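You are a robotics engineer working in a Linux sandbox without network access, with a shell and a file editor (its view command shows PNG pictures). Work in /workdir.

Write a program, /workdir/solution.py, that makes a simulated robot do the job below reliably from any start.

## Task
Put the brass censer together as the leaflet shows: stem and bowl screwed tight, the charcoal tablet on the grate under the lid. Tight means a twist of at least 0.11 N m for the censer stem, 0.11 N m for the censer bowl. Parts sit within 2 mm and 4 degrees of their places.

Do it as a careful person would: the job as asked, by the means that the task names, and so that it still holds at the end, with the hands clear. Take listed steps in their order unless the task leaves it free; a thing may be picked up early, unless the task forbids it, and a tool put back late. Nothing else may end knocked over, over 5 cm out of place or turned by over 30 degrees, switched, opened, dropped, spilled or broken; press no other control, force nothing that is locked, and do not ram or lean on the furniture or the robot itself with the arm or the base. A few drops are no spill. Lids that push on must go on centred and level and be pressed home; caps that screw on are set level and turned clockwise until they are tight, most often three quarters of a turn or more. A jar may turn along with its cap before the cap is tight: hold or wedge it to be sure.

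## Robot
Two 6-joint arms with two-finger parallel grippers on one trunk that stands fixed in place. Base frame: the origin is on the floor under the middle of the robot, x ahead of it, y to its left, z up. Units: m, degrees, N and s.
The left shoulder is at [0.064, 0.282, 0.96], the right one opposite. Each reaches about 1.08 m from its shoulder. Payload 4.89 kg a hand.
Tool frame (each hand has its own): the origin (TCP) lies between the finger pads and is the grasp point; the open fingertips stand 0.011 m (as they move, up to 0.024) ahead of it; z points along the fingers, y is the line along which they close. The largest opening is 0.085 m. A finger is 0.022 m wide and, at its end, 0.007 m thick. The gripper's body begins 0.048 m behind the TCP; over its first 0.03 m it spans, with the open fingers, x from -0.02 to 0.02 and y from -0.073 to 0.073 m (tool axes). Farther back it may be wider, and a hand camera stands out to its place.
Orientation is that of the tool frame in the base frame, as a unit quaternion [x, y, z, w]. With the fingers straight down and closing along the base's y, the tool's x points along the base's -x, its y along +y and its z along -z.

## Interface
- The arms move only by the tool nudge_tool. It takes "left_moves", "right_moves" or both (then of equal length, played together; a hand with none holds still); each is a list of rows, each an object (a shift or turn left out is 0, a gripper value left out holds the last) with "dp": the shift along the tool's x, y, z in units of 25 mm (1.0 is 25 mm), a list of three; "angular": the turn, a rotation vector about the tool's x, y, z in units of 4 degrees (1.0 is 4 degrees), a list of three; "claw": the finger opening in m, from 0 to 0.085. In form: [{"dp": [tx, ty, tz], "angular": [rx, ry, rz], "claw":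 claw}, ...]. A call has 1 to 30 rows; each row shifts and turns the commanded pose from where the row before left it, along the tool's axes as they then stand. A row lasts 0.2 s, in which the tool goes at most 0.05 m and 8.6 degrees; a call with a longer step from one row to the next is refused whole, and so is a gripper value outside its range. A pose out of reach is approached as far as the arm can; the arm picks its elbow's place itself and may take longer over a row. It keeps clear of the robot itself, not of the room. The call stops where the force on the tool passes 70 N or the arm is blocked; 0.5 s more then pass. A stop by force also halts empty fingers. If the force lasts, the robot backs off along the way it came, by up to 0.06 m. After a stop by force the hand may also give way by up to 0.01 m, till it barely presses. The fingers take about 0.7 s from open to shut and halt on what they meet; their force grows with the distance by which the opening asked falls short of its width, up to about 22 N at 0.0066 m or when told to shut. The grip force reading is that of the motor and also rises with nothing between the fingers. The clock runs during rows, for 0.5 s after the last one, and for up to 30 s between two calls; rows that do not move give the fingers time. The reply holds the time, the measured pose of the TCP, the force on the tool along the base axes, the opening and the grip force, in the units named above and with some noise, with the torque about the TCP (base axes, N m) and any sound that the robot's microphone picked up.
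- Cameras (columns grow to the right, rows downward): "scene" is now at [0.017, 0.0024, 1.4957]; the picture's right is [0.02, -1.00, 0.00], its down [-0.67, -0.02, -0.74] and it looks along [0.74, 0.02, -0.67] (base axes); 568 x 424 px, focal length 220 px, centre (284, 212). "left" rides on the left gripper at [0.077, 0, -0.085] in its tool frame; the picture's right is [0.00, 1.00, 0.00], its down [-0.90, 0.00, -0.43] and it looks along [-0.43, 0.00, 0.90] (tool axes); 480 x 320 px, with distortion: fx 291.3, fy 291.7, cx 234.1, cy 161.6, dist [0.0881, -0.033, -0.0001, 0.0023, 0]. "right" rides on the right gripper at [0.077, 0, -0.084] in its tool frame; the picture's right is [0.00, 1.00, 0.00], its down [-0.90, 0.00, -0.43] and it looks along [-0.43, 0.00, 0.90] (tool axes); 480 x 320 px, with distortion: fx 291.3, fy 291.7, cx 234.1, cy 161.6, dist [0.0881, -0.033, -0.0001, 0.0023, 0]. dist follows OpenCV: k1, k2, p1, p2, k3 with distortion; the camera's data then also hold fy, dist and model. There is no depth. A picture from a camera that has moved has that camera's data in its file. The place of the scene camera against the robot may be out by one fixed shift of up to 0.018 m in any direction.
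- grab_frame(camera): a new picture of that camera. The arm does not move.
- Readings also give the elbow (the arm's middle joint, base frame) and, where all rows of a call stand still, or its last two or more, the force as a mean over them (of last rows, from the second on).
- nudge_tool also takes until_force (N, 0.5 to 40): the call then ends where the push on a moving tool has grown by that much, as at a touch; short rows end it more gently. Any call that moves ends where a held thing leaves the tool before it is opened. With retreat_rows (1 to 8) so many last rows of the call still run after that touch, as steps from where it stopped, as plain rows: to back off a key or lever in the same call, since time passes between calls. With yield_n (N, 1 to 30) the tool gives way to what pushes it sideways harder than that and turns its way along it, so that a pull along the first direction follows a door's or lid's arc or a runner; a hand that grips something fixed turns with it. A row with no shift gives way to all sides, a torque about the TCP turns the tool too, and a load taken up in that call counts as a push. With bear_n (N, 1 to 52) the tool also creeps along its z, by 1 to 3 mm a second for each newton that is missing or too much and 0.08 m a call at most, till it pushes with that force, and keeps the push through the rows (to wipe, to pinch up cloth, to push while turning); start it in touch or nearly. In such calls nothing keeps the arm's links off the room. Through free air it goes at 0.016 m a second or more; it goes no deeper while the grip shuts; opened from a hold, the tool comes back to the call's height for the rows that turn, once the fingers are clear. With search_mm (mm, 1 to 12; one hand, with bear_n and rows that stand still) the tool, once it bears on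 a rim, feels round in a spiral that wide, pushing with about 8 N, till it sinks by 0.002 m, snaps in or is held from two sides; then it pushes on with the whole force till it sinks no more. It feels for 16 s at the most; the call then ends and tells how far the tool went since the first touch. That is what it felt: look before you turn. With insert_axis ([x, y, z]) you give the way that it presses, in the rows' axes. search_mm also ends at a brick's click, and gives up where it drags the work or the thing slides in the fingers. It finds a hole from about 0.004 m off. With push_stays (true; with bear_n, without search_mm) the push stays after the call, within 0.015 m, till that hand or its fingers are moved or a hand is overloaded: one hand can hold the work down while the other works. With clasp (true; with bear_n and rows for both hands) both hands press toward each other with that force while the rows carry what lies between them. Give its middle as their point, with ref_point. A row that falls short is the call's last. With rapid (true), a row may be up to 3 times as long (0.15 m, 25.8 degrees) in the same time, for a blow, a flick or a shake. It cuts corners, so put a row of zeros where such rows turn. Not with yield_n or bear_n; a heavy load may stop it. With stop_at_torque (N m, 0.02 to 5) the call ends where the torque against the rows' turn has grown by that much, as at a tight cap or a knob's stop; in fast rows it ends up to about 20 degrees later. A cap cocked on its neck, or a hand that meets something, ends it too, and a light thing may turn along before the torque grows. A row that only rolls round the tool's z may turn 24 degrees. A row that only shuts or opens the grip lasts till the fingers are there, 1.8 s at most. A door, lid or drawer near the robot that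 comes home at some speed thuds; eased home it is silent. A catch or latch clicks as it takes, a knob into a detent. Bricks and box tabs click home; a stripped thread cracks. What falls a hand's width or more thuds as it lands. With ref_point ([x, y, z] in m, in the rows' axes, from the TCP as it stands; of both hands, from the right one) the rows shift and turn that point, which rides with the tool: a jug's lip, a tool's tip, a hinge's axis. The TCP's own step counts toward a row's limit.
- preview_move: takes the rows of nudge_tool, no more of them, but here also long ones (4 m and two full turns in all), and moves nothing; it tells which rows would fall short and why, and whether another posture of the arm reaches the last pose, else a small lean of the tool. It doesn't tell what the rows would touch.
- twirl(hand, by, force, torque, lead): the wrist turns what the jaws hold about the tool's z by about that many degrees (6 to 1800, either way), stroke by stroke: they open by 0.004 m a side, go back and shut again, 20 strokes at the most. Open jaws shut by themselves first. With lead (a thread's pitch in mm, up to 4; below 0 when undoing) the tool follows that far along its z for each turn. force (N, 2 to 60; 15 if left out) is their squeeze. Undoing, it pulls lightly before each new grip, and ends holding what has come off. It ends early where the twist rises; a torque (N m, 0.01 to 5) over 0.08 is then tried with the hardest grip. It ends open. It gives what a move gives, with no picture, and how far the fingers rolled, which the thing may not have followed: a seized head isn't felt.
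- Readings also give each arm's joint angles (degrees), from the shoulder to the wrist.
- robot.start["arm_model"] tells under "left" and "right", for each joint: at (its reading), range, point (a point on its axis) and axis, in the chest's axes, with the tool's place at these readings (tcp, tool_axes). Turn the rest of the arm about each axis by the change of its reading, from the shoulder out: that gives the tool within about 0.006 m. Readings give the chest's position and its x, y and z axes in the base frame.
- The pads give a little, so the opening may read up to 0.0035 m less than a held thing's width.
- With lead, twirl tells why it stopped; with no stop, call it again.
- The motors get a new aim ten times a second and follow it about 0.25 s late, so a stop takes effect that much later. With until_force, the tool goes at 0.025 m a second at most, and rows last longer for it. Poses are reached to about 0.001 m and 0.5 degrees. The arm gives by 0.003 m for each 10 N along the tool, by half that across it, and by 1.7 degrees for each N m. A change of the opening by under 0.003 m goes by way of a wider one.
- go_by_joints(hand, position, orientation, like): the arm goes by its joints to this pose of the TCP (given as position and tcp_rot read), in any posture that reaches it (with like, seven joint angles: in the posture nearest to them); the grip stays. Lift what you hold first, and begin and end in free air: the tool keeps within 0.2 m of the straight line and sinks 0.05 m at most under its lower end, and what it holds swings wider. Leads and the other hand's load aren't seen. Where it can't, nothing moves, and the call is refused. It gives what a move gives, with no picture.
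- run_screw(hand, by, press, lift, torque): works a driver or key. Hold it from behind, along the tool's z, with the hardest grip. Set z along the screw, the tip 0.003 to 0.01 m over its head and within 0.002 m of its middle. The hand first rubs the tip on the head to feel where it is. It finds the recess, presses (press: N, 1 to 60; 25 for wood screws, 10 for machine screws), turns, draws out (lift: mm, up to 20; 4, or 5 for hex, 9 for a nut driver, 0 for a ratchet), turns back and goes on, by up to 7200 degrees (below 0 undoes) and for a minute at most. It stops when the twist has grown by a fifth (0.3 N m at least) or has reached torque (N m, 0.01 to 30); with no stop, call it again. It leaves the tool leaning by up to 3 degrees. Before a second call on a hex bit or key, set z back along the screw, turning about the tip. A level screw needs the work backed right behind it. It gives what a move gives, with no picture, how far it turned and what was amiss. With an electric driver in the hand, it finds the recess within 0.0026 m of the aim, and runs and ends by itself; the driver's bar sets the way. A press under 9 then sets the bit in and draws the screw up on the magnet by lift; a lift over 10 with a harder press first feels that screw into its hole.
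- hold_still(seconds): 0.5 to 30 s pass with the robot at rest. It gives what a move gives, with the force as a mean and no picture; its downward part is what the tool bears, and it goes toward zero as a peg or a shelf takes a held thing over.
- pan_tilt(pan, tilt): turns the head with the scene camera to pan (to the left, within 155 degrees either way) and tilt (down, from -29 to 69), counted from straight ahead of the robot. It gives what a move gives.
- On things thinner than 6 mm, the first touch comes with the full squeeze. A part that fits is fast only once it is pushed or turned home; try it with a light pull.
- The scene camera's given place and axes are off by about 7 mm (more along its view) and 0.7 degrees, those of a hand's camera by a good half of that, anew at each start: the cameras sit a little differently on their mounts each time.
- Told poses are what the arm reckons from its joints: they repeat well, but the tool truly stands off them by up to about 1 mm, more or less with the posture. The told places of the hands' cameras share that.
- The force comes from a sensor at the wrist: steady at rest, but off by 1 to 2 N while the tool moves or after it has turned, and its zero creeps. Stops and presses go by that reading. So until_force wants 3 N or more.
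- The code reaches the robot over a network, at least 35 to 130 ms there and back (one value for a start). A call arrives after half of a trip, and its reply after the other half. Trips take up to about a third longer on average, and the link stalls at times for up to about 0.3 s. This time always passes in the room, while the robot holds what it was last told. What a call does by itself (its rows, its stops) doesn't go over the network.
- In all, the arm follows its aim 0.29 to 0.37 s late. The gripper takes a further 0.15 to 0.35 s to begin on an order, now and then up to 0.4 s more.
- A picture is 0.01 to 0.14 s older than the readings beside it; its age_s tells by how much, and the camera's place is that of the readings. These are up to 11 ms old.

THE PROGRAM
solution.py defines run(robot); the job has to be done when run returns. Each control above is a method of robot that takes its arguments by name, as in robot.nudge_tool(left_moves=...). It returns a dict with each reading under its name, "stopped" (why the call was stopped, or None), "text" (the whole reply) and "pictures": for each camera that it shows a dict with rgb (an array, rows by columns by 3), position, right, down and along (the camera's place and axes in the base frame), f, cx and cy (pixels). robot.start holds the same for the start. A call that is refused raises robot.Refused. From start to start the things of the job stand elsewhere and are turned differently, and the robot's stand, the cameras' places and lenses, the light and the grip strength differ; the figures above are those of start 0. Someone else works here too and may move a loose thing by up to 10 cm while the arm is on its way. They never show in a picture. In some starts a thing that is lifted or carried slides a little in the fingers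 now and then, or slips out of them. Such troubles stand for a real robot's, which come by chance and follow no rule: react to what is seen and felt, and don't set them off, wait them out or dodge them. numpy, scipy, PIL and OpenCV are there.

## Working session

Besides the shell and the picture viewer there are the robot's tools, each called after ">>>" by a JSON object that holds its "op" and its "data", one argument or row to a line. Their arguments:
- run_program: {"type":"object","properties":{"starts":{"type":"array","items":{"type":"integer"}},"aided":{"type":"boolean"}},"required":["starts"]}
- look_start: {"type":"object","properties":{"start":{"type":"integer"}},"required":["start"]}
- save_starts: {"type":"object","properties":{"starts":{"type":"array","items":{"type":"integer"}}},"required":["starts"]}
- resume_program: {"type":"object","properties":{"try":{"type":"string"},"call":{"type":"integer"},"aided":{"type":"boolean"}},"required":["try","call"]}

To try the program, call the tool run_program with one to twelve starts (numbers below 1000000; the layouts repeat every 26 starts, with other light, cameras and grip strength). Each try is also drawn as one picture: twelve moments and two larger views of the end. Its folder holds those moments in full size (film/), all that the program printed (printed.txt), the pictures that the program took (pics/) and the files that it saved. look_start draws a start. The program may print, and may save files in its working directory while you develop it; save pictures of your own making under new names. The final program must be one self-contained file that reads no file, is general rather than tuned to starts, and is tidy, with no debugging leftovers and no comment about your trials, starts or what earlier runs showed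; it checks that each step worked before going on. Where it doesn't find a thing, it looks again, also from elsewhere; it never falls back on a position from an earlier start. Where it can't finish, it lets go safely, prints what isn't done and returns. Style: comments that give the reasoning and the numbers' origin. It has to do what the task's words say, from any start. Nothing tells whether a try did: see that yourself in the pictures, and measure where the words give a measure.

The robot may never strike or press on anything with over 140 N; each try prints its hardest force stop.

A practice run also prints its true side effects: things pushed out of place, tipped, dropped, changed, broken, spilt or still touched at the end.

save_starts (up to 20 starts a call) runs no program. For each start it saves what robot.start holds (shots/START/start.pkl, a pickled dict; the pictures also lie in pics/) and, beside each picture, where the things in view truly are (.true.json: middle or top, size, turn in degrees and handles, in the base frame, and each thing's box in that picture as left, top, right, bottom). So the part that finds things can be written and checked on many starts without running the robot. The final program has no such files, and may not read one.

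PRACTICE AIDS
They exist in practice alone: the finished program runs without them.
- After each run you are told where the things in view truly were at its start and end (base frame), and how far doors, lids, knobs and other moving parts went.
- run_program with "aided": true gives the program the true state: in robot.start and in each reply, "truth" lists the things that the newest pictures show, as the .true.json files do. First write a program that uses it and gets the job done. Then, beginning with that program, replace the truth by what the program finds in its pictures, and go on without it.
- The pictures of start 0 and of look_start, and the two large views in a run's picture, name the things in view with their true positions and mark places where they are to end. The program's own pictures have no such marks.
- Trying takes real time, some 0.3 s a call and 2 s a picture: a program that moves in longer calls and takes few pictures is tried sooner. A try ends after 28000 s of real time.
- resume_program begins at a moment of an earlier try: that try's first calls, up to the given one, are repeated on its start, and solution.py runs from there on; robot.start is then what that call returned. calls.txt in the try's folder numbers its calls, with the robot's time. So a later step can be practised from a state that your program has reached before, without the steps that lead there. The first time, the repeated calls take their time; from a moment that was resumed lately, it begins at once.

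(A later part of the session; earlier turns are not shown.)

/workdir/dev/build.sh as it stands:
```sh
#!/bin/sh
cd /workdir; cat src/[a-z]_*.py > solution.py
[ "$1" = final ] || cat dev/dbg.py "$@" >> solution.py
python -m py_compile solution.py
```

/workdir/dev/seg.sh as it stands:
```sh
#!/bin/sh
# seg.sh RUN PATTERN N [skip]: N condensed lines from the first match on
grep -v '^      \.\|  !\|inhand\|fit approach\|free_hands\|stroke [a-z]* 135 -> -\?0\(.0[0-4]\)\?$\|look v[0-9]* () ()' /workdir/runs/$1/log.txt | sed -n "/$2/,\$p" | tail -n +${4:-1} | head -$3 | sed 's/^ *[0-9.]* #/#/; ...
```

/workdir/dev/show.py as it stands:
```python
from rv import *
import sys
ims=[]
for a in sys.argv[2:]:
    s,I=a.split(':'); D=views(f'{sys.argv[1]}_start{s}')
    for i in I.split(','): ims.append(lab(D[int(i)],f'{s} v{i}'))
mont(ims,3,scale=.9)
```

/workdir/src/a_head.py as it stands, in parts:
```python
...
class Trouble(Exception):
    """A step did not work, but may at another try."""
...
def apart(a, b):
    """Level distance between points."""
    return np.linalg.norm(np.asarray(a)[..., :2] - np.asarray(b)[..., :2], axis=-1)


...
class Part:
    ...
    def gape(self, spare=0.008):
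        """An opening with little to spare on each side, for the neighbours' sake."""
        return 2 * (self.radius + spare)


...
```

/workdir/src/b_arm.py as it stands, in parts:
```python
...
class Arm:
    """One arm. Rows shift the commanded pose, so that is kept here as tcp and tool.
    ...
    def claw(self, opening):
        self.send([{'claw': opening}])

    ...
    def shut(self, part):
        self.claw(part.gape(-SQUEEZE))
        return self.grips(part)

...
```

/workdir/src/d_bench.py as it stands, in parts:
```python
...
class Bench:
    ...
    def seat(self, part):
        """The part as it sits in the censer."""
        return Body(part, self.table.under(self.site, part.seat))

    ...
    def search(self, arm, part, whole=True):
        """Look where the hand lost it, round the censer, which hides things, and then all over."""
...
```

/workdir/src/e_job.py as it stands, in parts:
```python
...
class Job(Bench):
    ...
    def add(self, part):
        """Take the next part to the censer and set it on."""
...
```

>>> {"op": "run_program", "data": {
  "starts": [41,26,28,29,30,34,35,36,37,38,42,43],
  "aided": true
}}

```text
start 41: the program ran to its end; ended at 914 s after 448 calls; force stops 0; side effects: none; picture: runs/031_start41/film.png
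truly, at the start (base frame, m): censer foot middle [0.942, 0.323, 0.752], turned 161.0 degrees; censer grate middle [0.767, -0.131, 0.75], turned 48.0 degrees; charcoal tablet middle [0.895, 0.075, 0.747], turned -81.0 degrees; pierced lid middle [0.887, 0.175, 0.767], turned -156.0 degrees; censer stem middle [0.772, 0.072, 0.761], turned 174.0 degrees; censer bowl middle [0.77, 0.194, 0.758], turned 77.0 degrees; long tape strip middle [0.805, 0.555, 0.827], its own corners [[0.806, 0.571, 0.845], [0.79, 0.562, 0.845], [0.803, 0.54, 0.809], [0.819, 0.549, 0.809]], 69% lying open; tape holder middle [0.836, 0.501, 0.791], turned -150.0 degrees; cellophane sheet middle [0.8, 0.75, 0.74], its own corners [[0.725, 0.845, 0.74], [0.725, 0.655, 0.74], [0.875, 0.655, 0.74], [0.875, 0.845, 0.74]], 100% lying open
truly, at the end (base frame, m): censer foot middle [0.73, -0.019, 0.752], turned 131.0 degrees; censer grate middle [0.73, -0.018, 0.833], turned 56.0 degrees; charcoal tablet middle [0.729, -0.018, 0.848], turned -78.0 degrees; pierced lid middle [0.729, -0.018, 0.865], turned -125.0 degrees; censer stem middle [0.73, -0.019, 0.779], turned -84.0 degrees; censer bowl middle [0.73, -0.019, 0.811], turned 165.0 degrees; long tape strip middle [0.805, 0.555, 0.827], its own corners [[0.806, 0.571, 0.845], [0.79, 0.562, 0.845], [0.803, 0.54, 0.809], [0.819, 0.549, 0.809]], 69% lying open
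Trying again: the grate slipped in the fingers.
Trying again: the tablet is off its seat.
Trying again: the tablet fell out of the fingers.
Trying again: the lid fell out of the fingers.
Trying again: the lid fell out of the fingers.
The censer is together.

start 26: the program ran to its end; ended at 646 s after 312 calls; force stops 0; side effects: none; picture: runs/031_start26/film.png
truly, at the start (base frame, m): censer foot middle [0.91, 0.095, 0.752], turned 167.0 degrees; censer grate middle [0.793, 0.017, 0.75], turned 28.0 degrees; charcoal tablet middle [0.884, -0.119, 0.747], turned 178.0 degrees; pierced lid middle [0.8, 0.18, 0.767], turned -53.0 degrees; censer stem middle [0.727, -0.123, 0.761], turned 67.0 degrees; censer bowl middle [1.002, 0.046, 0.758], turned -97.0 degrees
truly, at the end (base frame, m): censer foot middle [0.734, 0.111, 0.752], turned 164.0 degrees; censer grate middle [0.734, 0.112, 0.833], turned 33.0 degrees; charcoal tablet middle [0.735, 0.112, 0.848], turned 40.0 degrees; pierced lid middle [0.735, 0.112, 0.865], turned -59.0 degrees; censer stem middle [0.734, 0.111, 0.779], turned -180.0 degrees; censer bowl middle [0.734, 0.111, 0.811], turned -73.0 degrees
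The censer is together.

start 28: the program ran to its end; ended at 661 s after 318 calls; force stops 0; side effects: none; picture: runs/031_start28/film.png
truly, at the start (base frame, m): censer foot middle [0.794, -0.045, 0.752], turned -99.0 degrees; censer grate middle [0.993, -0.019, 0.75], turned 24.0 degrees; charcoal tablet middle [0.864, 0.083, 0.747], turned 33.0 degrees; pierced lid middle [1.043, 0.151, 0.767], turned 90.0 degrees; censer stem middle [0.755, 0.135, 0.761], turned 163.0 degrees; censer bowl middle [0.917, 0.241, 0.758], turned 84.0 degrees; long tape strip middle [0.805, 0.605, 0.827], its own corners [[0.806, 0.621, 0.845], [0.79, 0.612, 0.845], [0.803, 0.59, 0.809], [0.819, 0.599, 0.809]], 69% lying open; tape holder middle [0.836, 0.551, 0.791], turned -150.0 degrees
truly, at the end (base frame, m): censer foot middle [0.735, -0.041, 0.752], turned -103.0 degrees; censer grate middle [0.735, -0.041, 0.833], turned -56.0 degrees; charcoal tablet middle [0.735, -0.041, 0.848], turned 22.0 degrees; pierced lid middle [0.736, -0.041, 0.865], turned -28.0 degrees; censer stem middle [0.735, -0.041, 0.779], turned -105.0 degrees; censer bowl middle [0.735, -0.041, 0.811], turned 167.0 degrees
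Trying again: the foot fell out of the fingers.
Trying again: the lid slipped in the fingers.
The censer is together.

start 29: the program ran to its end; ended at 748 s after 376 calls; force stops 0; side effects: none; picture: runs/031_start29/film.png
truly, at the start (base frame, m): censer foot middle [0.89, -0.12, 0.752], turned 4.0 degrees; censer grate middle [0.798, -0.044, 0.75], turned 66.0 degrees; charcoal tablet middle [1.05, -0.067, 0.747], turned 76.0 degrees; pierced lid middle [0.745, 0.106, 0.767], turned 175.0 degrees; censer stem middle [0.961, 0.306, 0.761], turned -29.0 degrees; censer bowl middle [0.786, 0.297, 0.758], turned -141.0 degrees; long tape strip middle [0.805, 0.555, 0.827], its own corners [[0.806, 0.571, 0.845], [0.79, 0.562, 0.845], [0.803, 0.54, 0.809], [0.819, 0.549, 0.809]], 69% lying open; tape holder middle [0.836, 0.501, 0.791], turned -150.0 degrees
truly, at the end (base frame, m): censer foot middle [0.738, 0.209, 0.752], turned -19.0 degrees; censer grate middle [0.737, 0.209, 0.833], turned 83.0 degrees; charcoal tablet middle [0.738, 0.209, 0.848], turned 140.0 degrees; pierced lid middle [0.738, 0.209, 0.865], turned -177.0 degrees; censer bowl middle [0.738, 0.209, 0.811], turned -60.0 degrees
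Trying again: the bowl slipped in the fingers.
Trying again: the bowl fell out of the fingers.
Trying again: the bowl slipped in the fingers.
The censer is together.

start 30: the program ran to its end; ended at 739 s after 362 calls; force stops 0; side effects: none; picture: runs/031_start30/film.png
truly, at the start (base frame, m): censer foot middle [0.79, 0.104, 0.752], turned 28.0 degrees; censer grate middle [0.714, -0.007, 0.75], turned 145.0 degrees; charcoal tablet middle [0.713, -0.128, 0.747], turned 116.0 degrees; pierced lid middle [0.816, -0.09, 0.767], turned -158.0 degrees; censer stem middle [0.777, -0.186, 0.761], turned -37.0 degrees; censer bowl middle [0.693, 0.088, 0.758], turned -116.0 degrees
truly, at the end (base frame, m): censer foot middle [0.692, 0.17, 0.752], turned 35.0 degrees; censer grate middle [0.692, 0.17, 0.833], turned 157.0 degrees; pierced lid middle [0.692, 0.171, 0.865], turned -133.0 degrees; censer stem middle [0.692, 0.17, 0.779], turned 164.0 degrees; censer bowl middle [0.692, 0.17, 0.811], turned -65.0 degrees; long tape strip middle [0.755, 0.505, 0.827], its own corners [[0.756, 0.521, 0.845], [0.74, 0.512, 0.845], [0.753, 0.49, 0.809], [0.769, 0.499, 0.809]], 69% lying open; tape holder middle [0.786, 0.451, 0.791], turned -150.0 degrees
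Trying again: the stem is no longer at hand.
The censer is together.

start 34: the program ran to its end; ended at 714 s after 358 calls; force stops 0; side effects: none; picture: runs/031_start34/film.png
truly, at the start (base frame, m): censer foot middle [0.818, 0.081, 0.752], turned 65.0 degrees; censer grate middle [0.703, 0.041, 0.75], turned -137.0 degrees; charcoal tablet middle [0.851, -0.205, 0.747], turned -146.0 degrees; pierced lid middle [0.893, -0.124, 0.767], turned -135.0 degrees; censer stem middle [0.704, -0.221, 0.761], turned 73.0 degrees; censer bowl middle [0.91, 0.204, 0.758], turned 176.0 degrees; long tape strip middle [0.754, 0.456, 0.827], its own corners [[0.756, 0.471, 0.845], [0.74, 0.462, 0.845], [0.753, 0.44, 0.809], [0.769, 0.449, 0.809]], 69% lying open; tape holder middle [0.786, 0.401, 0.791], turned -150.0 degrees
truly, at the end (base frame, m): censer foot middle [0.685, -0.091, 0.752], turned 55.0 degrees; censer grate middle [0.685, -0.091, 0.833], turned 4.0 degrees; charcoal tablet middle [0.684, -0.091, 0.848], turned -150.0 degrees; pierced lid middle [0.685, -0.091, 0.865], turned -129.0 degrees; censer stem middle [0.685, -0.091, 0.779], turned 174.0 degrees; censer bowl middle [0.685, -0.091, 0.811], turned 180.0 degrees; long tape strip middle [0.754, 0.456, 0.827], its own corners [[0.756, 0.471, 0.845], [0.74, 0.462, 0.845], [0.753, 0.44, 0.809], [0.769, 0.449, 0.809]], 69% lying open; tape holder middle [0.786, 0.401, 0.791], turned -150.0 degrees
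Trying again: the stem fell out of the fingers.
Trying again: the grate fell out of the fingers.
The censer is together.

start 35: the program ran to its end; ended at 803 s after 383 calls; force stops 0; side effects: none; picture: runs/031_start35/film.png
truly, at the start (base frame, m): censer foot middle [0.745, -0.016, 0.752], turned -97.0 degrees; censer grate middle [0.748, -0.106, 0.75], turned -124.0 degrees; charcoal tablet middle [0.956, -0.146, 0.747], turned 156.0 degrees; pierced lid middle [0.889, 0.072, 0.767], turned -70.0 degrees; censer stem middle [0.726, 0.089, 0.761], turned -131.0 degrees; censer bowl middle [0.798, 0.198, 0.758], turned 179.0 degrees; long tape strip middle [0.755, 0.555, 0.827], its own corners [[0.756, 0.571, 0.845], [0.74, 0.562, 0.845], [0.753, 0.54, 0.809], [0.769, 0.549, 0.809]], 69% lying open; tape holder middle [0.786, 0.501, 0.791], turned -150.0 degrees
truly, at the end (base frame, m): censer foot middle [0.69, 0.249, 0.752], turned -16.0 degrees; censer grate middle [0.69, 0.249, 0.833], turned -100.0 degrees; charcoal tablet middle [0.689, 0.249, 0.848], turned -170.0 degrees; pierced lid middle [0.689, 0.249, 0.865], turned 130.0 degrees; censer stem middle [0.69, 0.249, 0.779], turned -38.0 degrees; censer bowl middle [0.69, 0.249, 0.811], turned -95.0 degrees; long tape strip middle [0.755, 0.555, 0.827], its own corners [[0.756, 0.571, 0.845], [0.74, 0.562, 0.845], [0.753, 0.54, 0.809], [0.769, 0.549, 0.809]], 69% lying open; tape holder middle [0.786, 0.501, 0.791], turned -150.0 degrees
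Trying again: the lid fell out of the fingers.
The censer is together.

start 36: the program ran to its end; ended at 637 s after 326 calls; force stops 0; side effects: none; picture: runs/031_start36/film.png
truly, at the start (base frame, m): censer foot middle [0.705, 0.08, 0.752], turned 66.0 degrees; censer grate middle [0.809, 0.11, 0.75], turned -102.0 degrees; charcoal tablet middle [0.842, 0.204, 0.747], turned -123.0 degrees; pierced lid middle [0.858, -0.002, 0.767], turned -123.0 degrees; censer stem middle [0.927, 0.243, 0.761], turned -30.0 degrees; censer bowl middle [0.968, 0.077, 0.758], turned 87.0 degrees; long tape strip middle [0.755, 0.605, 0.827], its own corners [[0.756, 0.621, 0.845], [0.74, 0.612, 0.845], [0.753, 0.59, 0.809], [0.769, 0.599, 0.809]], 69% lying open
truly, at the end (base frame, m): censer foot middle [0.68, -0.01, 0.752], turned 58.0 degrees; censer grate middle [0.68, -0.01, 0.833], turned -113.0 degrees; charcoal tablet middle [0.68, -0.009, 0.848], turned -143.0 degrees; pierced lid middle [0.68, -0.01, 0.865], turned -127.0 degrees; censer stem middle [0.68, -0.01, 0.779], turned 58.0 degrees; censer bowl middle [0.68, -0.01, 0.811], turned 105.0 degrees; tape holder middle [0.786, 0.551, 0.791], turned -150.0 degrees
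Trying again: the bowl is not between the fingers.
The censer is together.

start 37: the program ran to its end; ended at 733 s after 363 calls; force stops 0; side effects: none; picture: runs/031_start37/film.png
truly, at the start (base frame, m): censer foot middle [0.703, -0.005, 0.752], turned -84.0 degrees; censer grate middle [0.744, -0.131, 0.75], turned -96.0 degrees; charcoal tablet middle [0.692, -0.214, 0.747], turned 98.0 degrees; pierced lid middle [0.901, -0.026, 0.767], turned 98.0 degrees; censer stem middle [0.821, -0.053, 0.761], turned 151.0 degrees; censer bowl middle [0.776, 0.096, 0.758], turned -157.0 degrees; long tape strip middle [0.755, 0.455, 0.827], its own corners [[0.756, 0.471, 0.845], [0.74, 0.462, 0.845], [0.753, 0.44, 0.809], [0.769, 0.449, 0.809]], 69% lying open; tape holder middle [0.786, 0.401, 0.791], turned -150.0 degrees
truly, at the end (base frame, m): censer foot middle [0.685, -0.01, 0.752], turned -84.0 degrees; pierced lid middle [0.686, -0.01, 0.865], turned 90.0 degrees; censer stem middle [0.685, -0.01, 0.779], turned -167.0 degrees; censer bowl middle [0.685, -0.01, 0.811], turned -119.0 degrees; tape holder middle [0.786, 0.401, 0.791], turned -150.0 degrees
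Trying again: the grate slipped in the fingers.
Trying again: the lid fell out of the fingers.
Trying again: the lid slipped in the fingers.
Trying again: the lid fell out of the fingers.
The censer is together.

start 38: the program ran to its end; ended at 765 s after 347 calls; force stops 0; side effects: none; picture: runs/031_start38/film.png
truly, at the start (base frame, m): censer foot middle [0.702, 0.266, 0.752], turned 142.0 degrees; censer grate middle [0.782, 0.049, 0.75], turned -1.0 degrees; charcoal tablet middle [0.9, 0.155, 0.747], turned -89.0 degrees; pierced lid middle [0.695, -0.028, 0.767], turned 41.0 degrees; censer stem middle [0.806, 0.145, 0.761], turned 50.0 degrees; censer bowl middle [0.89, 0.055, 0.758], turned 161.0 degrees; tape holder middle [0.786, 0.551, 0.791], turned -150.0 degrees
truly, at the end (base frame, m): censer foot middle [0.684, 0.251, 0.752], turned 141.0 degrees; censer grate middle [0.684, 0.25, 0.833], turned 11.0 degrees; charcoal tablet middle [0.684, 0.25, 0.848], turned -83.0 degrees; pierced lid middle [0.685, 0.25, 0.865], turned 58.0 degrees; censer stem middle [0.684, 0.251, 0.779], turned 23.0 degrees; censer bowl middle [0.684, 0.251, 0.811], turned -105.0 degrees; tape holder middle [0.786, 0.551, 0.791], turned -150.0 degrees
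Trying again: the stem fell out of the fingers.
Trying again: the stem fell out of the fingers.
The censer is together.

start 42: the program ran to its end; ended at 739 s after 365 calls; force stops 0; side effects: none; picture: runs/031_start42/film.png
truly, at the start (base frame, m): censer foot middle [0.804, -0.091, 0.752], turned -90.0 degrees; censer grate middle [0.933, -0.165, 0.75], turned -73.0 degrees; charcoal tablet middle [0.775, 0.011, 0.747], turned 22.0 degrees; pierced lid middle [0.734, 0.124, 0.767], turned -39.0 degrees; censer stem middle [0.963, -0.015, 0.761], turned -19.0 degrees; censer bowl middle [0.875, 0.078, 0.758], turned 67.0 degrees; long tape strip middle [0.805, 0.505, 0.827], its own corners [[0.806, 0.521, 0.845], [0.79, 0.512, 0.845], [0.803, 0.49, 0.809], [0.819, 0.499, 0.809]], 69% lying open; tape holder middle [0.836, 0.451, 0.791], turned -150.0 degrees
truly, at the end (base frame, m): censer foot middle [0.735, -0.162, 0.752], turned -93.0 degrees; censer grate middle [0.735, -0.162, 0.833], turned -25.0 degrees; charcoal tablet middle [0.735, -0.162, 0.848], turned 23.0 degrees; pierced lid middle [0.736, -0.162, 0.865], turned -59.0 degrees; censer stem middle [0.735, -0.162, 0.779], turned 69.0 degrees; censer bowl middle [0.735, -0.162, 0.811], turned -166.0 degrees
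Trying again: the grate slipped in the fingers.
The censer is together.

start 43: the program ran to its end; ended at 566 s after 294 calls; force stops 0; side effects: none; picture: runs/031_start43/film.png
truly, at the start (base frame, m): censer foot middle [0.704, -0.098, 0.752], turned -164.0 degrees; censer grate middle [0.829, 0.143, 0.75], turned -126.0 degrees; charcoal tablet middle [0.732, 0.113, 0.747], turned 57.0 degrees; pierced lid middle [0.833, -0.026, 0.767], turned 27.0 degrees; censer stem middle [0.63, 0.106, 0.761], turned 134.0 degrees; censer bowl middle [0.746, 0.038, 0.758], turned 4.0 degrees; tape holder middle [0.736, 0.501, 0.791], turned -150.0 degrees
truly, at the end (base frame, m): censer foot middle [0.636, -0.061, 0.752], turned -164.0 degrees; censer grate middle [0.635, -0.061, 0.833], turned -145.0 degrees; charcoal tablet middle [0.636, -0.06, 0.848], turned 42.0 degrees; pierced lid middle [0.635, -0.06, 0.865], turned 19.0 degrees; censer bowl middle [0.636, -0.061, 0.811], turned 109.0 degrees; tape holder middle [0.736, 0.501, 0.791], turned -150.0 degrees
The censer is together.
```

```bash
cd /workdir; cp -r src dev/src_031; cat > dev/h2.py <<'E'

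# ---- harness: let each part fall once on the last leg to the censer
_move=Arm.move; _fell=set()
def _mv(self,*poses,**k):
    if self.load and sys._getframe(1).f_code.co_name=='add' and k.get('step')==0.02 and self.load not in _fell:
        p=self.load; _fell.add(p)
        rng=np.random.default_rng(int(abs(self.tcp).sum()*1e5)); f=rng.uniform(.3,1)
        tcp,yaw,tilt=poses[0]
        _move(self,(self.tcp+f*(tcp-self.tcp),yaw,tilt),step=.02)
        self.claw(p.gape(.002)); print('DROP',p.name,round(1e3*apart(tcp,self.tcp))); self.shut(p)
        raise Trouble('dropped')
    _move(self,*poses,**k)
Arm.move=_mv
MISHAPS=14
_p0=print
def print(*a,**k):
    if 'dropped' in str(a[0]) or 'fingers.' in str(a[0]) or a[0]=='DROP' or traceback.extract_stack(limit=2)[0].name in('_log','call'): _print(*a,file=_LOG,flush=True)
    else: _p0(*a,**k)
E
sh dev/build.sh dev/h2.py
```

```text
(no output)
```

>>> {"op": "run_program", "data": {
  "starts": [44,45,47,48,32,52,57,42],
  "aided": true
}}

```text
start 44: the program ran to its end; ended at 1595 s after 792 calls; force stops 0; side effects: none; picture: runs/032_start44/film.png
truly, at the start (base frame, m): censer foot middle [0.885, 0.246, 0.752], turned -40.0 degrees; censer grate middle [0.732, -0.005, 0.75], turned 78.0 degrees; charcoal tablet middle [0.798, 0.206, 0.747], turned 37.0 degrees; pierced lid middle [0.968, 0.024, 0.767], turned 178.0 degrees; censer stem middle [0.712, 0.225, 0.761], turned 0.0 degrees; censer bowl middle [0.823, 0.048, 0.758], turned -151.0 degrees; long tape strip middle [0.805, 0.605, 0.827], its own corners [[0.806, 0.621, 0.845], [0.79, 0.612, 0.845], [0.803, 0.59, 0.809], [0.819, 0.599, 0.809]], 69% lying open; tape holder middle [0.836, 0.551, 0.791], turned -150.0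 degrees; cellophane sheet middle [0.8, 0.8, 0.74], its own corners [[0.725, 0.895, 0.74], [0.725, 0.705, 0.74], [0.875, 0.705, 0.74], [0.875, 0.895, 0.74]], 100% lying open
truly, at the end (base frame, m): censer foot middle [0.736, 0.16, 0.752], turned -51.0 degrees; censer grate middle [0.736, 0.16, 0.833], turned 92.0 degrees; charcoal tablet middle [0.735, 0.159, 0.848], turned 72.0 degrees; pierced lid middle [0.735, 0.159, 0.865], turned 24.0 degrees; censer bowl middle [0.736, 0.16, 0.811], turned -173.0 degrees
Trying again: the left arm did not arrive: stopped in row 9 (left hand): the held thing left the tool; the commanded pose is now the measured one.
Trying again: the bowl does not go down to its seat.
Trying again: the tablet is off its seat.
Trying again: the tablet is off its seat.
The censer is together.

start 45: the program ran to its end; ended at 1451 s after 686 calls; force stops 0; side effects: none; picture: runs/032_start45/film.png
truly, at the start (base frame, m): censer foot middle [0.85, 0.037, 0.752], turned -175.0 degrees; censer grate middle [0.886, 0.179, 0.75], turned 8.0 degrees; charcoal tablet middle [0.695, 0.032, 0.747], turned 11.0 degrees; pierced lid middle [0.913, -0.076, 0.767], turned -120.0 degrees; censer stem middle [0.686, -0.029, 0.761], turned -78.0 degrees; censer bowl middle [0.862, 0.311, 0.758], turned 151.0 degrees; long tape strip middle [0.705, 0.605, 0.827], its own corners [[0.706, 0.621, 0.845], [0.69, 0.612, 0.845], [0.703, 0.59, 0.809], [0.719, 0.599, 0.809]], 69% lying open; tape holder middle [0.736, 0.551, 0.791], turned -150.0 degrees
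truly, at the end (base frame, m): censer foot middle [0.642, 0.184, 0.752], turned -158.0 degrees; censer grate middle [0.642, 0.185, 0.833], turned 136.0 degrees; charcoal tablet middle [0.641, 0.185, 0.848], turned 39.0 degrees; pierced lid middle [0.778, 0.118, 0.767], turned 169.0 degrees; censer stem middle [0.642, 0.184, 0.779], turned 74.0 degrees; censer bowl middle [0.642, 0.184, 0.811], turned -61.0 degrees; long tape strip middle [0.705, 0.605, 0.827], its own corners [[0.706, 0.621, 0.845], [0.69, 0.612, 0.845], [0.703, 0.59, 0.809], [0.719, 0.599, 0.809]], 69% lying open; tape holder middle [0.736, 0.551, 0.791], turned -150.0 degrees
Trying again: the tablet is off its seat.
Trying again: the grate is off its seat.
Trying again: the tablet is off its seat.
Stopped: too many mishaps.
Not done: tablet, lid.

start 47: the program ran to its end; ended at 1351 s after 665 calls; force stops 0; side effects: none; picture: runs/032_start47/film.png
truly, at the start (base frame, m): censer foot middle [0.817, 0.133, 0.752], turned -105.0 degrees; censer grate middle [0.751, -0.041, 0.75], turned 161.0 degrees; charcoal tablet middle [0.857, 0.229, 0.747], turned -146.0 degrees; pierced lid middle [0.88, -0.028, 0.767], turned -167.0 degrees; censer stem middle [0.955, 0.059, 0.761], turned 14.0 degrees; censer bowl middle [0.926, 0.15, 0.758], turned 68.0 degrees; long tape strip middle [0.805, 0.605, 0.827], its own corners [[0.806, 0.621, 0.845], [0.79, 0.612, 0.845], [0.803, 0.59, 0.809], [0.819, 0.599, 0.809]], 69% lying open; tape holder middle [0.836, 0.551, 0.791], turned -150.0 degrees
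truly, at the end (base frame, m): censer foot middle [0.724, 0.131, 0.752], turned -107.0 degrees; censer grate middle [0.724, 0.131, 0.833], turned 116.0 degrees; charcoal tablet middle [0.725, 0.132, 0.848], turned -162.0 degrees; pierced lid middle [0.724, 0.131, 0.865], turned 139.0 degrees; censer bowl middle [0.724, 0.131, 0.811], turned 86.0 degrees
Trying again: the lid is not yet at hand.
Trying again: the tablet is off its seat.
Trying again: the grate is off its seat.
The censer is together.

start 48: the program ran to its end; ended at 1317 s after 630 calls; force stops 0; side effects: none; picture: runs/032_start48/film.png
truly, at the start (base frame, m): censer foot middle [0.797, 0.16, 0.752], turned -24.0 degrees; censer grate middle [0.863, 0.004, 0.75], turned -62.0 degrees; charcoal tablet middle [0.909, 0.3, 0.747], turned -67.0 degrees; pierced lid middle [0.894, 0.164, 0.767], turned -122.0 degrees; censer stem middle [0.759, 0.02, 0.761], turned -27.0 degrees; censer bowl middle [0.954, 0.03, 0.758], turned 86.0 degrees; long tape strip middle [0.805, 0.655, 0.827], its own corners [[0.806, 0.671, 0.845], [0.79, 0.662, 0.845], [0.803, 0.64, 0.809], [0.819, 0.649, 0.809]], 69% lying open
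truly, at the end (base frame, m): censer foot middle [0.732, 0.229, 0.752], turned -16.0 degrees; censer grate middle [0.732, 0.229, 0.833], turned -47.0 degrees; charcoal tablet middle [0.732, 0.229, 0.848], turned -72.0 degrees; pierced lid middle [0.777, 0.247, 0.775], turned -141.0 degrees; censer stem middle [0.732, 0.229, 0.779], turned 66.0 degrees; censer bowl middle [0.732, 0.229, 0.811], turned 56.0 degrees
Trying again: the fingers met something on their way to the stem.
Trying again: the fingers met something on their way to the stem.
Trying again: the fingers met something on their way to the stem.
Trying again: the fingers met something on their way to the stem.
Stopped: the lid is nowhere to be seen.
Not done: lid.

start 32: the program ran to its end; ended at 1150 s after 555 calls; force stops 0; side effects: none; picture: runs/032_start32/film.png
truly, at the start (base frame, m): censer foot middle [0.881, 0.101, 0.752], turned 25.0 degrees; censer grate middle [0.708, 0.134, 0.75], turned 87.0 degrees; charcoal tablet middle [0.918, 0.18, 0.747], turned -98.0 degrees; pierced lid middle [0.7, -0.041, 0.767], turned -161.0 degrees; censer stem middle [0.803, 0.068, 0.761], turned 177.0 degrees; censer bowl middle [0.763, 0.279, 0.758], turned 5.0 degrees
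truly, at the end (base frame, m): censer foot middle [0.676, 0.042, 0.752], turned 17.0 degrees; censer grate middle [0.676, 0.043, 0.833], turned 62.0 degrees; charcoal tablet middle [0.677, 0.043, 0.848], turned -114.0 degrees; pierced lid middle [0.676, 0.042, 0.865], turned 79.0 degrees; censer stem middle [0.676, 0.042, 0.779], turned -80.0 degrees; censer bowl middle [0.676, 0.042, 0.811], turned -72.0 degrees
Trying again: the tablet is off its seat.
The censer is together.

start 52: the program ran to its end; ended at 1522 s after 729 calls; force stops 0; side effects: none; picture: runs/032_start52/film.png
truly, at the start (base frame, m): censer foot middle [0.91, 0.095, 0.752], turned 167.0 degrees; censer grate middle [0.793, 0.017, 0.75], turned 28.0 degrees; charcoal tablet middle [0.884, -0.119, 0.747], turned 178.0 degrees; pierced lid middle [0.8, 0.18, 0.767], turned -53.0 degrees; censer stem middle [0.727, -0.123, 0.761], turned 67.0 degrees; censer bowl middle [1.002, 0.046, 0.758], turned -97.0 degrees; long tape strip middle [0.805, 0.555, 0.827], its own corners [[0.806, 0.571, 0.845], [0.79, 0.562, 0.845], [0.803, 0.54, 0.809], [0.819, 0.549, 0.809]], 69% lying open; tape holder middle [0.836, 0.501, 0.791], turned -150.0 degrees
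truly, at the end (base frame, m): censer foot middle [0.729, 0.097, 0.752], turned 161.0 degrees; censer grate middle [0.729, 0.097, 0.833], turned 104.0 degrees; charcoal tablet middle [0.727, 0.097, 0.848], turned 131.0 degrees; pierced lid middle [0.877, 0.188, 0.767], turned -5.0 degrees; censer stem middle [0.729, 0.097, 0.779], turned -174.0 degrees; censer bowl middle [0.729, 0.097, 0.811], turned -31.0 degrees
Trying again: the grate is off its seat.
Trying again: the tablet is off its seat.
Trying again: the tablet is off its seat.
Stopped: too many mishaps.
Not done: tablet, lid.

start 57: the program ran to its end; ended at 1309 s after 634 calls; force stops 0; side effects: none; picture: runs/032_start57/film.png
truly, at the start (base frame, m): censer foot middle [0.854, 0.084, 0.752], turned -18.0 degrees; censer grate middle [0.98, 0.074, 0.75], turned -118.0 degrees; charcoal tablet middle [0.87, 0.188, 0.747], turned 103.0 degrees; pierced lid middle [0.94, 0.25, 0.767], turned -102.0 degrees; censer stem middle [0.865, 0.007, 0.761], turned 102.0 degrees; censer bowl middle [0.949, -0.051, 0.758], turned 153.0 degrees; tape holder middle [0.836, 0.551, 0.791], turned -150.0 degrees
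truly, at the end (base frame, m): censer foot middle [0.731, 0.098, 0.752], turned -6.0 degrees; censer grate middle [0.73, 0.098, 0.833], turned 159.0 degrees; charcoal tablet middle [0.73, 0.098, 0.848], turned 153.0 degrees; pierced lid middle [0.731, 0.099, 0.865], turned -134.0 degrees; censer stem middle [0.731, 0.098, 0.779], turned -175.0 degrees; censer bowl middle [0.731, 0.098, 0.811], turned 128.0 degrees
Trying again: the tablet is off its seat.
Trying again: the tablet is off its seat.
The censer is together.

start 42: the program ran to its end; ended at 1332 s after 654 calls; force stops 0; side effects: none; picture: runs/032_start42/film.png
truly, at the start (base frame, m): censer foot middle [0.804, -0.091, 0.752], turned -90.0 degrees; censer grate middle [0.933, -0.165, 0.75], turned -73.0 degrees; charcoal tablet middle [0.775, 0.011, 0.747], turned 22.0 degrees; pierced lid middle [0.734, 0.124, 0.767], turned -39.0 degrees; censer stem middle [0.963, -0.015, 0.761], turned -19.0 degrees; censer bowl middle [0.875, 0.078, 0.758], turned 67.0 degrees; long tape strip middle [0.805, 0.505, 0.827], its own corners [[0.806, 0.521, 0.845], [0.79, 0.512, 0.845], [0.803, 0.49, 0.809], [0.819, 0.499, 0.809]], 69% lying open; tape holder middle [0.836, 0.451, 0.791], turned -150.0 degrees
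truly, at the end (base frame, m): censer foot middle [0.737, -0.16, 0.752], turned -93.0 degrees; censer grate middle [0.737, -0.16, 0.833], turned -63.0 degrees; charcoal tablet middle [0.736, -0.16, 0.848], turned 38.0 degrees; pierced lid middle [0.737, -0.16, 0.865], turned -164.0 degrees; censer stem middle [0.737, -0.16, 0.779], turned 73.0 degrees; censer bowl middle [0.737, -0.16, 0.811], turned -122.0 degrees
Trying again: the tablet is off its seat.
Trying again: the tablet is off its seat.
The censer is together.
```

```bash
cd /workdir/dev; cat > t4.py <<'E'
import re,glob,sys,numpy as np
for f in sorted(glob.glob(f'/workdir/runs/{sys.argv[1]}*/log.txt')):
    out=[]; pend=[]
    for l in open(f):
        m=re.search(r'fit sight v\d+ (\w+)\[.*?\] d (\[.*?\]) (\S+)',l)
        if m: pend.append((m[1],eval(m[2])))
        elif ' sight ' in l and '->' in l:
            if pend and pend[0][0] in('grate','tablet','lid') and len(pend)==2: d=np.mean([p[1] for p in pend],0); out.append('%s%.1f,%.1f'%(pend[0][0][0],d[0],d[1]))
            pend=[]
        elif l.startswith('DROP') and out: out.append('D'+l.split()[1][0])
        elif '>> hold' in l and out: out.append('H')
        elif 'off its seat.' in l: out.append('X')
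        elif ' lower ' in l and out: out.append('_')
    print(f[18:25],*out)
E
python t4.py 032; python t4.py 031
```

```text
start32 g-0.7,0.2 Dt g-0.6,0.4 _ t0.3,-0.9 Dl t-4.6,-0.1 X g0.6,0.2 H g-0.4,-0.1 _ t1.0,0.2 _ l0.1,-0.5
start42 g-0.2,-0.5 Dt g-0.3,-0.1 _ t0.6,0.5 t0.6,-0.0 Dl t-5.4,0.1 X g-0.1,-0.4 H g-0.9,-1.1 _ t1.5,0.2 X g0.1,-0.1 _ t-0.1,0.3 _ l0.7,0.3
start44 g-0.9,0.0 Dt g-0.7,-0.1 _ t0.4,-0.7 Dl t4.4,0.8 X g-0.1,-0.2 _ t-1.1,-0.9 X g0.5,0.7 _ t0.1,-0.2 _ l-0.2,-0.1
start45 g-0.9,-0.3 Dt g-0.3,0.1 _ t-0.7,0.5 t-0.7,0.5 Dl t7.1,-1.4 X g6.1,-1.2 X H _ g-0.9,1.1 _ t-0.9,1.1 X
start47 g-0.2,0.2 Dt g-0.3,0.5 _ t-0.3,0.7 Dl t-5.2,-0.6 X g-2.0,-0.8 X H _ g0.1,0.9 _ t0.8,0.7 _ l0.7,-0.1
start48 g-0.9,0.3 Dt g-0.1,-0.2 _ t-0.1,0.0 Dl
start52 g-0.6,0.4 Dt g-1.5,-8.4 X H _ g0.8,1.1 g0.3,0.5 _ t-1.1,0.2 Dl t3.0,1.1 X g-0.8,0.1 H g-0.5,2.7 _ t-2.4,-0.6 X
start57 g-0.1,-0.2 g-0.1,-0.4 Dt g0.1,-0.2 _ t-0.4,0.9 Dl t1.4,-2.4 X g-0.8,0.3 H g0.3,-0.3 _ t-1.3,2.2 X g0.1,0.2 _ t-0.7,0.2 _ l0.4,0.8
start26 g-0.5,0.3 _ t0.2,0.0 _ l0.9,0.6
start28 g0.3,0.1 _ t-0.6,0.4 t-0.8,0.3 _ l0.5,-0.6
start29 g-0.6,0.1 _ t0.0,0.1 _ l0.2,-0.6
start30 g-0.9,0.4 _ t-0.1,0.2 _ l0.7,0.7
start34 g-0.6,-0.6 _ t-0.5,0.0 _ l0.0,-0.1
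start35 g-0.2,0.3 H g-0.3,-0.2 _ t-0.9,-0.2 t-1.0,-0.2 _ l-0.7,-0.2
start36 g-0.7,0.3 _ t0.5,0.4 _ l0.5,-0.1
start37 g-0.2,0.2 _ t-0.2,-0.3 t-0.3,0.0 t-0.4,0.0 t-0.3,-0.1 _ l0.7,0.4
start38 g0.0,-0.6 _ t-0.6,-0.2 _ l0.5,0.1
start41 g-0.3,-0.2 _ t-1.0,0.9 X g-0.4,0.1 _ t-0.6,0.2 t-0.7,-0.2 H t-0.7,1.8 _ l-0.4,0.4
start42 g-0.6,-0.2 _ t-0.6,-0.6 _ l0.2,-0.4
start43 g-0.1,-0.1 _ t0.1,1.1 _ l-0.7,0.4
```

```bash
cd /workdir; sh dev/seg.sh 032_start48 'DROP stem' 44 | grep -v 'fit \|spare\|put_down' | cut -c1-80; sh dev/seg.sh 032_start48 'DROP lid' 4; grep -A12 'DROP lid' runs/032_start48/log.txt | grep look; echo ==47;  sh dev/seg.sh 032_start47 'DROP lid' 70 | grep -v 'fit \|spare\|put_down\|unhold\|>> grip' | cut -c1-80
```

```text
DROP stem 9
Trying again: dropped.
#79 look v25 (stem[761.9, 249.1, 740.6] L91 H68) ()
#79 >> unhold 
#83 >> stand_up stem 
#87 look v26 (stem[756.0, 252.9, 740.6] L91 H43) ()
#88 >> grip left stem[756.0, 252.9, 740.6] L91 H43 
Trying again: the fingers met something on their way to the stem.
#90 >> unhold 
#90 >> stand_up stem 
#92 look v27 (stem[755.9, 255.7, 740.5] L91 H39) ()
#93 >> grip left stem[755.9, 255.7, 740.5] L91 H39 
Trying again: the fingers met something on their way to the stem.
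#95 >> unhold 
#95 >> stand_up stem 
#97 look v28 (stem[740.5, 246.4, 761.3] L91 H28) ()
#99 look v29 (stem[763.0, 257.5, 740.5]) ()
#101 look v30 (stem[754.9, 254.5, 740.5] L91 H40) ()
#102 >> grip left stem[754.9, 254.5, 740.5] L91 H40 
Trying again: the fingers met something on their way to the stem.
#104 >> unhold 
#104 >> stand_up stem 
#106 look v31 (stem[739.9, 247.0, 761.3] L91 H26) ()
#108 look v32 (stem[755.3, 256.3, 740.5] L91 H37) ()
#110 look v33 (stem[755.4, 254.8, 740.6] L91 H39) ()
#111 >> grip left stem[755.4, 254.8, 740.6] L91 H39 
Trying again: the fingers met something on their way to the stem.
#113 >> unhold 
#113 >> stand_up stem 
#115 look v34 (stem[756.7, 255.0, 740.5] L91 H39) ()
#116 >> grip left stem[756.7, 255.0, 740.5] L91 H39 
#122 >> set_down left 
#127 look v36 (stem[749.4, 92.0, 740.5] L91 H269) ()
#127 >> unhold 
#127 >> stand_up stem 
#129 look v37 (stem[749.0, 92.1, 740.5] L91 H269) ()
#130 >> grip left stem[749.0, 92.1, 740.5] L91 H269 
#135 >> set_down left {swing:82}
DROP lid 23
Trying again: dropped.
#498 >> unhold 
Stopped: the lid is nowhere to be seen.
1038.5 #490   look v106 () ()
1041.6 #492   look v107 () ()
1045.9 #494   look v108 () ()
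==47
DROP lid 51
Trying again: dropped.
#443 look v86 (lid[773.5, 160.6, 738.5] L121 H324) ()
#447 >> stand_up lid 
#450 look v87 (lid[773.2, 160.9, 738.5] L121 H320) ()
#456 >> set_down left {yaws:[-199745.0, -139745.0]}
#461 look v89 (lid[862.4, 187.2, 738.5] L121 H187) ()
#461 >> stand_up lid 
#463 look v90 (lid[863.1, 188.0, 738.5] L121 H189) ()
#469 >> set_down left {yaws:[-36814.5, 23185.5]}
#474 look v92 (lid[860.6, 198.4, 738.5] L121 H202) ()
#474 >> stand_up lid 
#476 look v93 (lid[860.4, 198.6, 738.5] L121 H202) ()
#482 >> set_down left {yaws:[-36090.5, 23909.5]}
#487 look v95 (lid[859.7, 198.4, 738.5] L121 H203) ()
#487 >> stand_up lid 
#489 look v96 (lid[859.6, 199.0, 738.5] L121 H203) ()
#495 >> set_down left {yaws:[-36094.6, 23905.4]}
#500 look v98 (lid[859.8, 198.9, 738.5] L121 H203) ()
#500 >> stand_up lid 
#502 look v99 (lid[860.1, 198.8, 738.5] L121 H203) ()
#508 >> set_down left {yaws:[-36111.4, 23888.6]}
#513 look v101 (lid[860.3, 198.6, 738.5] L121 H203) ()
Trying again: the lid is not yet at hand.
#514 >> stand_up lid 
#516 look v102 (lid[860.5, 198.6, 738.5] L121 H203) ()
#523 >> set_down left {yaws:[-36075.7, 23924.3]}
#528 look v104 (lid[860.3, 199.3, 738.5] L121 H143) ()
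#528 >> stand_up lid 
#530 look v105 (lid[860.6, 199.2, 738.5] L121 H144) ()
#536 >> set_down left {swing:-90}
#541 look v107 (lid[870.1, 225.5, 738.7]) ()
#545 sight -> [719.4, 132.2, 839.4]
```

```bash
cd /workdir/dev; python show.py 032 48:106,107,108,109,26,34; cd ..; grep 'truth pierced' runs/032_start48/log.txt | tail -3; sh dev/seg.sh 032_start44 'DROP bowl' 200 | grep -B32 'not go down' | grep -v 'spare\|put_down\|unhold\|>> grip\|fit grip' | sed 's/lower .*->/lower/' | cut -c1-80 | awk '/lower/{printf "%.1f ", $NF*1000; next} {print}'
```

```text
1031.0 #484    truth pierced lid [0.806, 0.228, 0.894] -119 0
DROP bowl 44
Trying again: dropped.
#340 look v77 (bowl[784.0, 158.7, 741.5]) ()
#340 >> add bowl 
#343 look v78 (bowl[781.5, 159.0, 742.1]) ()
#350 fit check_load v80 bowl[782.7, 158.6, 765.3] d [0.6, -0.0, 0.0] 0.6512
#353 fit check_load v81 bowl[809.1, 158.3, 815.8] d [-0.2, -0.5, 0.0] 0.7381
#355 fit check_load v82 bowl[735.3, 158.5, 815.8] d [0.2, -0.2, 0.0] 0.6905
2.4 2.3 2.3 2.5 2.1 2.3 2.1 2.3 2.3 2.5 2.5 2.1 2.2 2.0 2.0 2.2 2.1 2.2 Trying again: the bowl does not go down to its seat.
```

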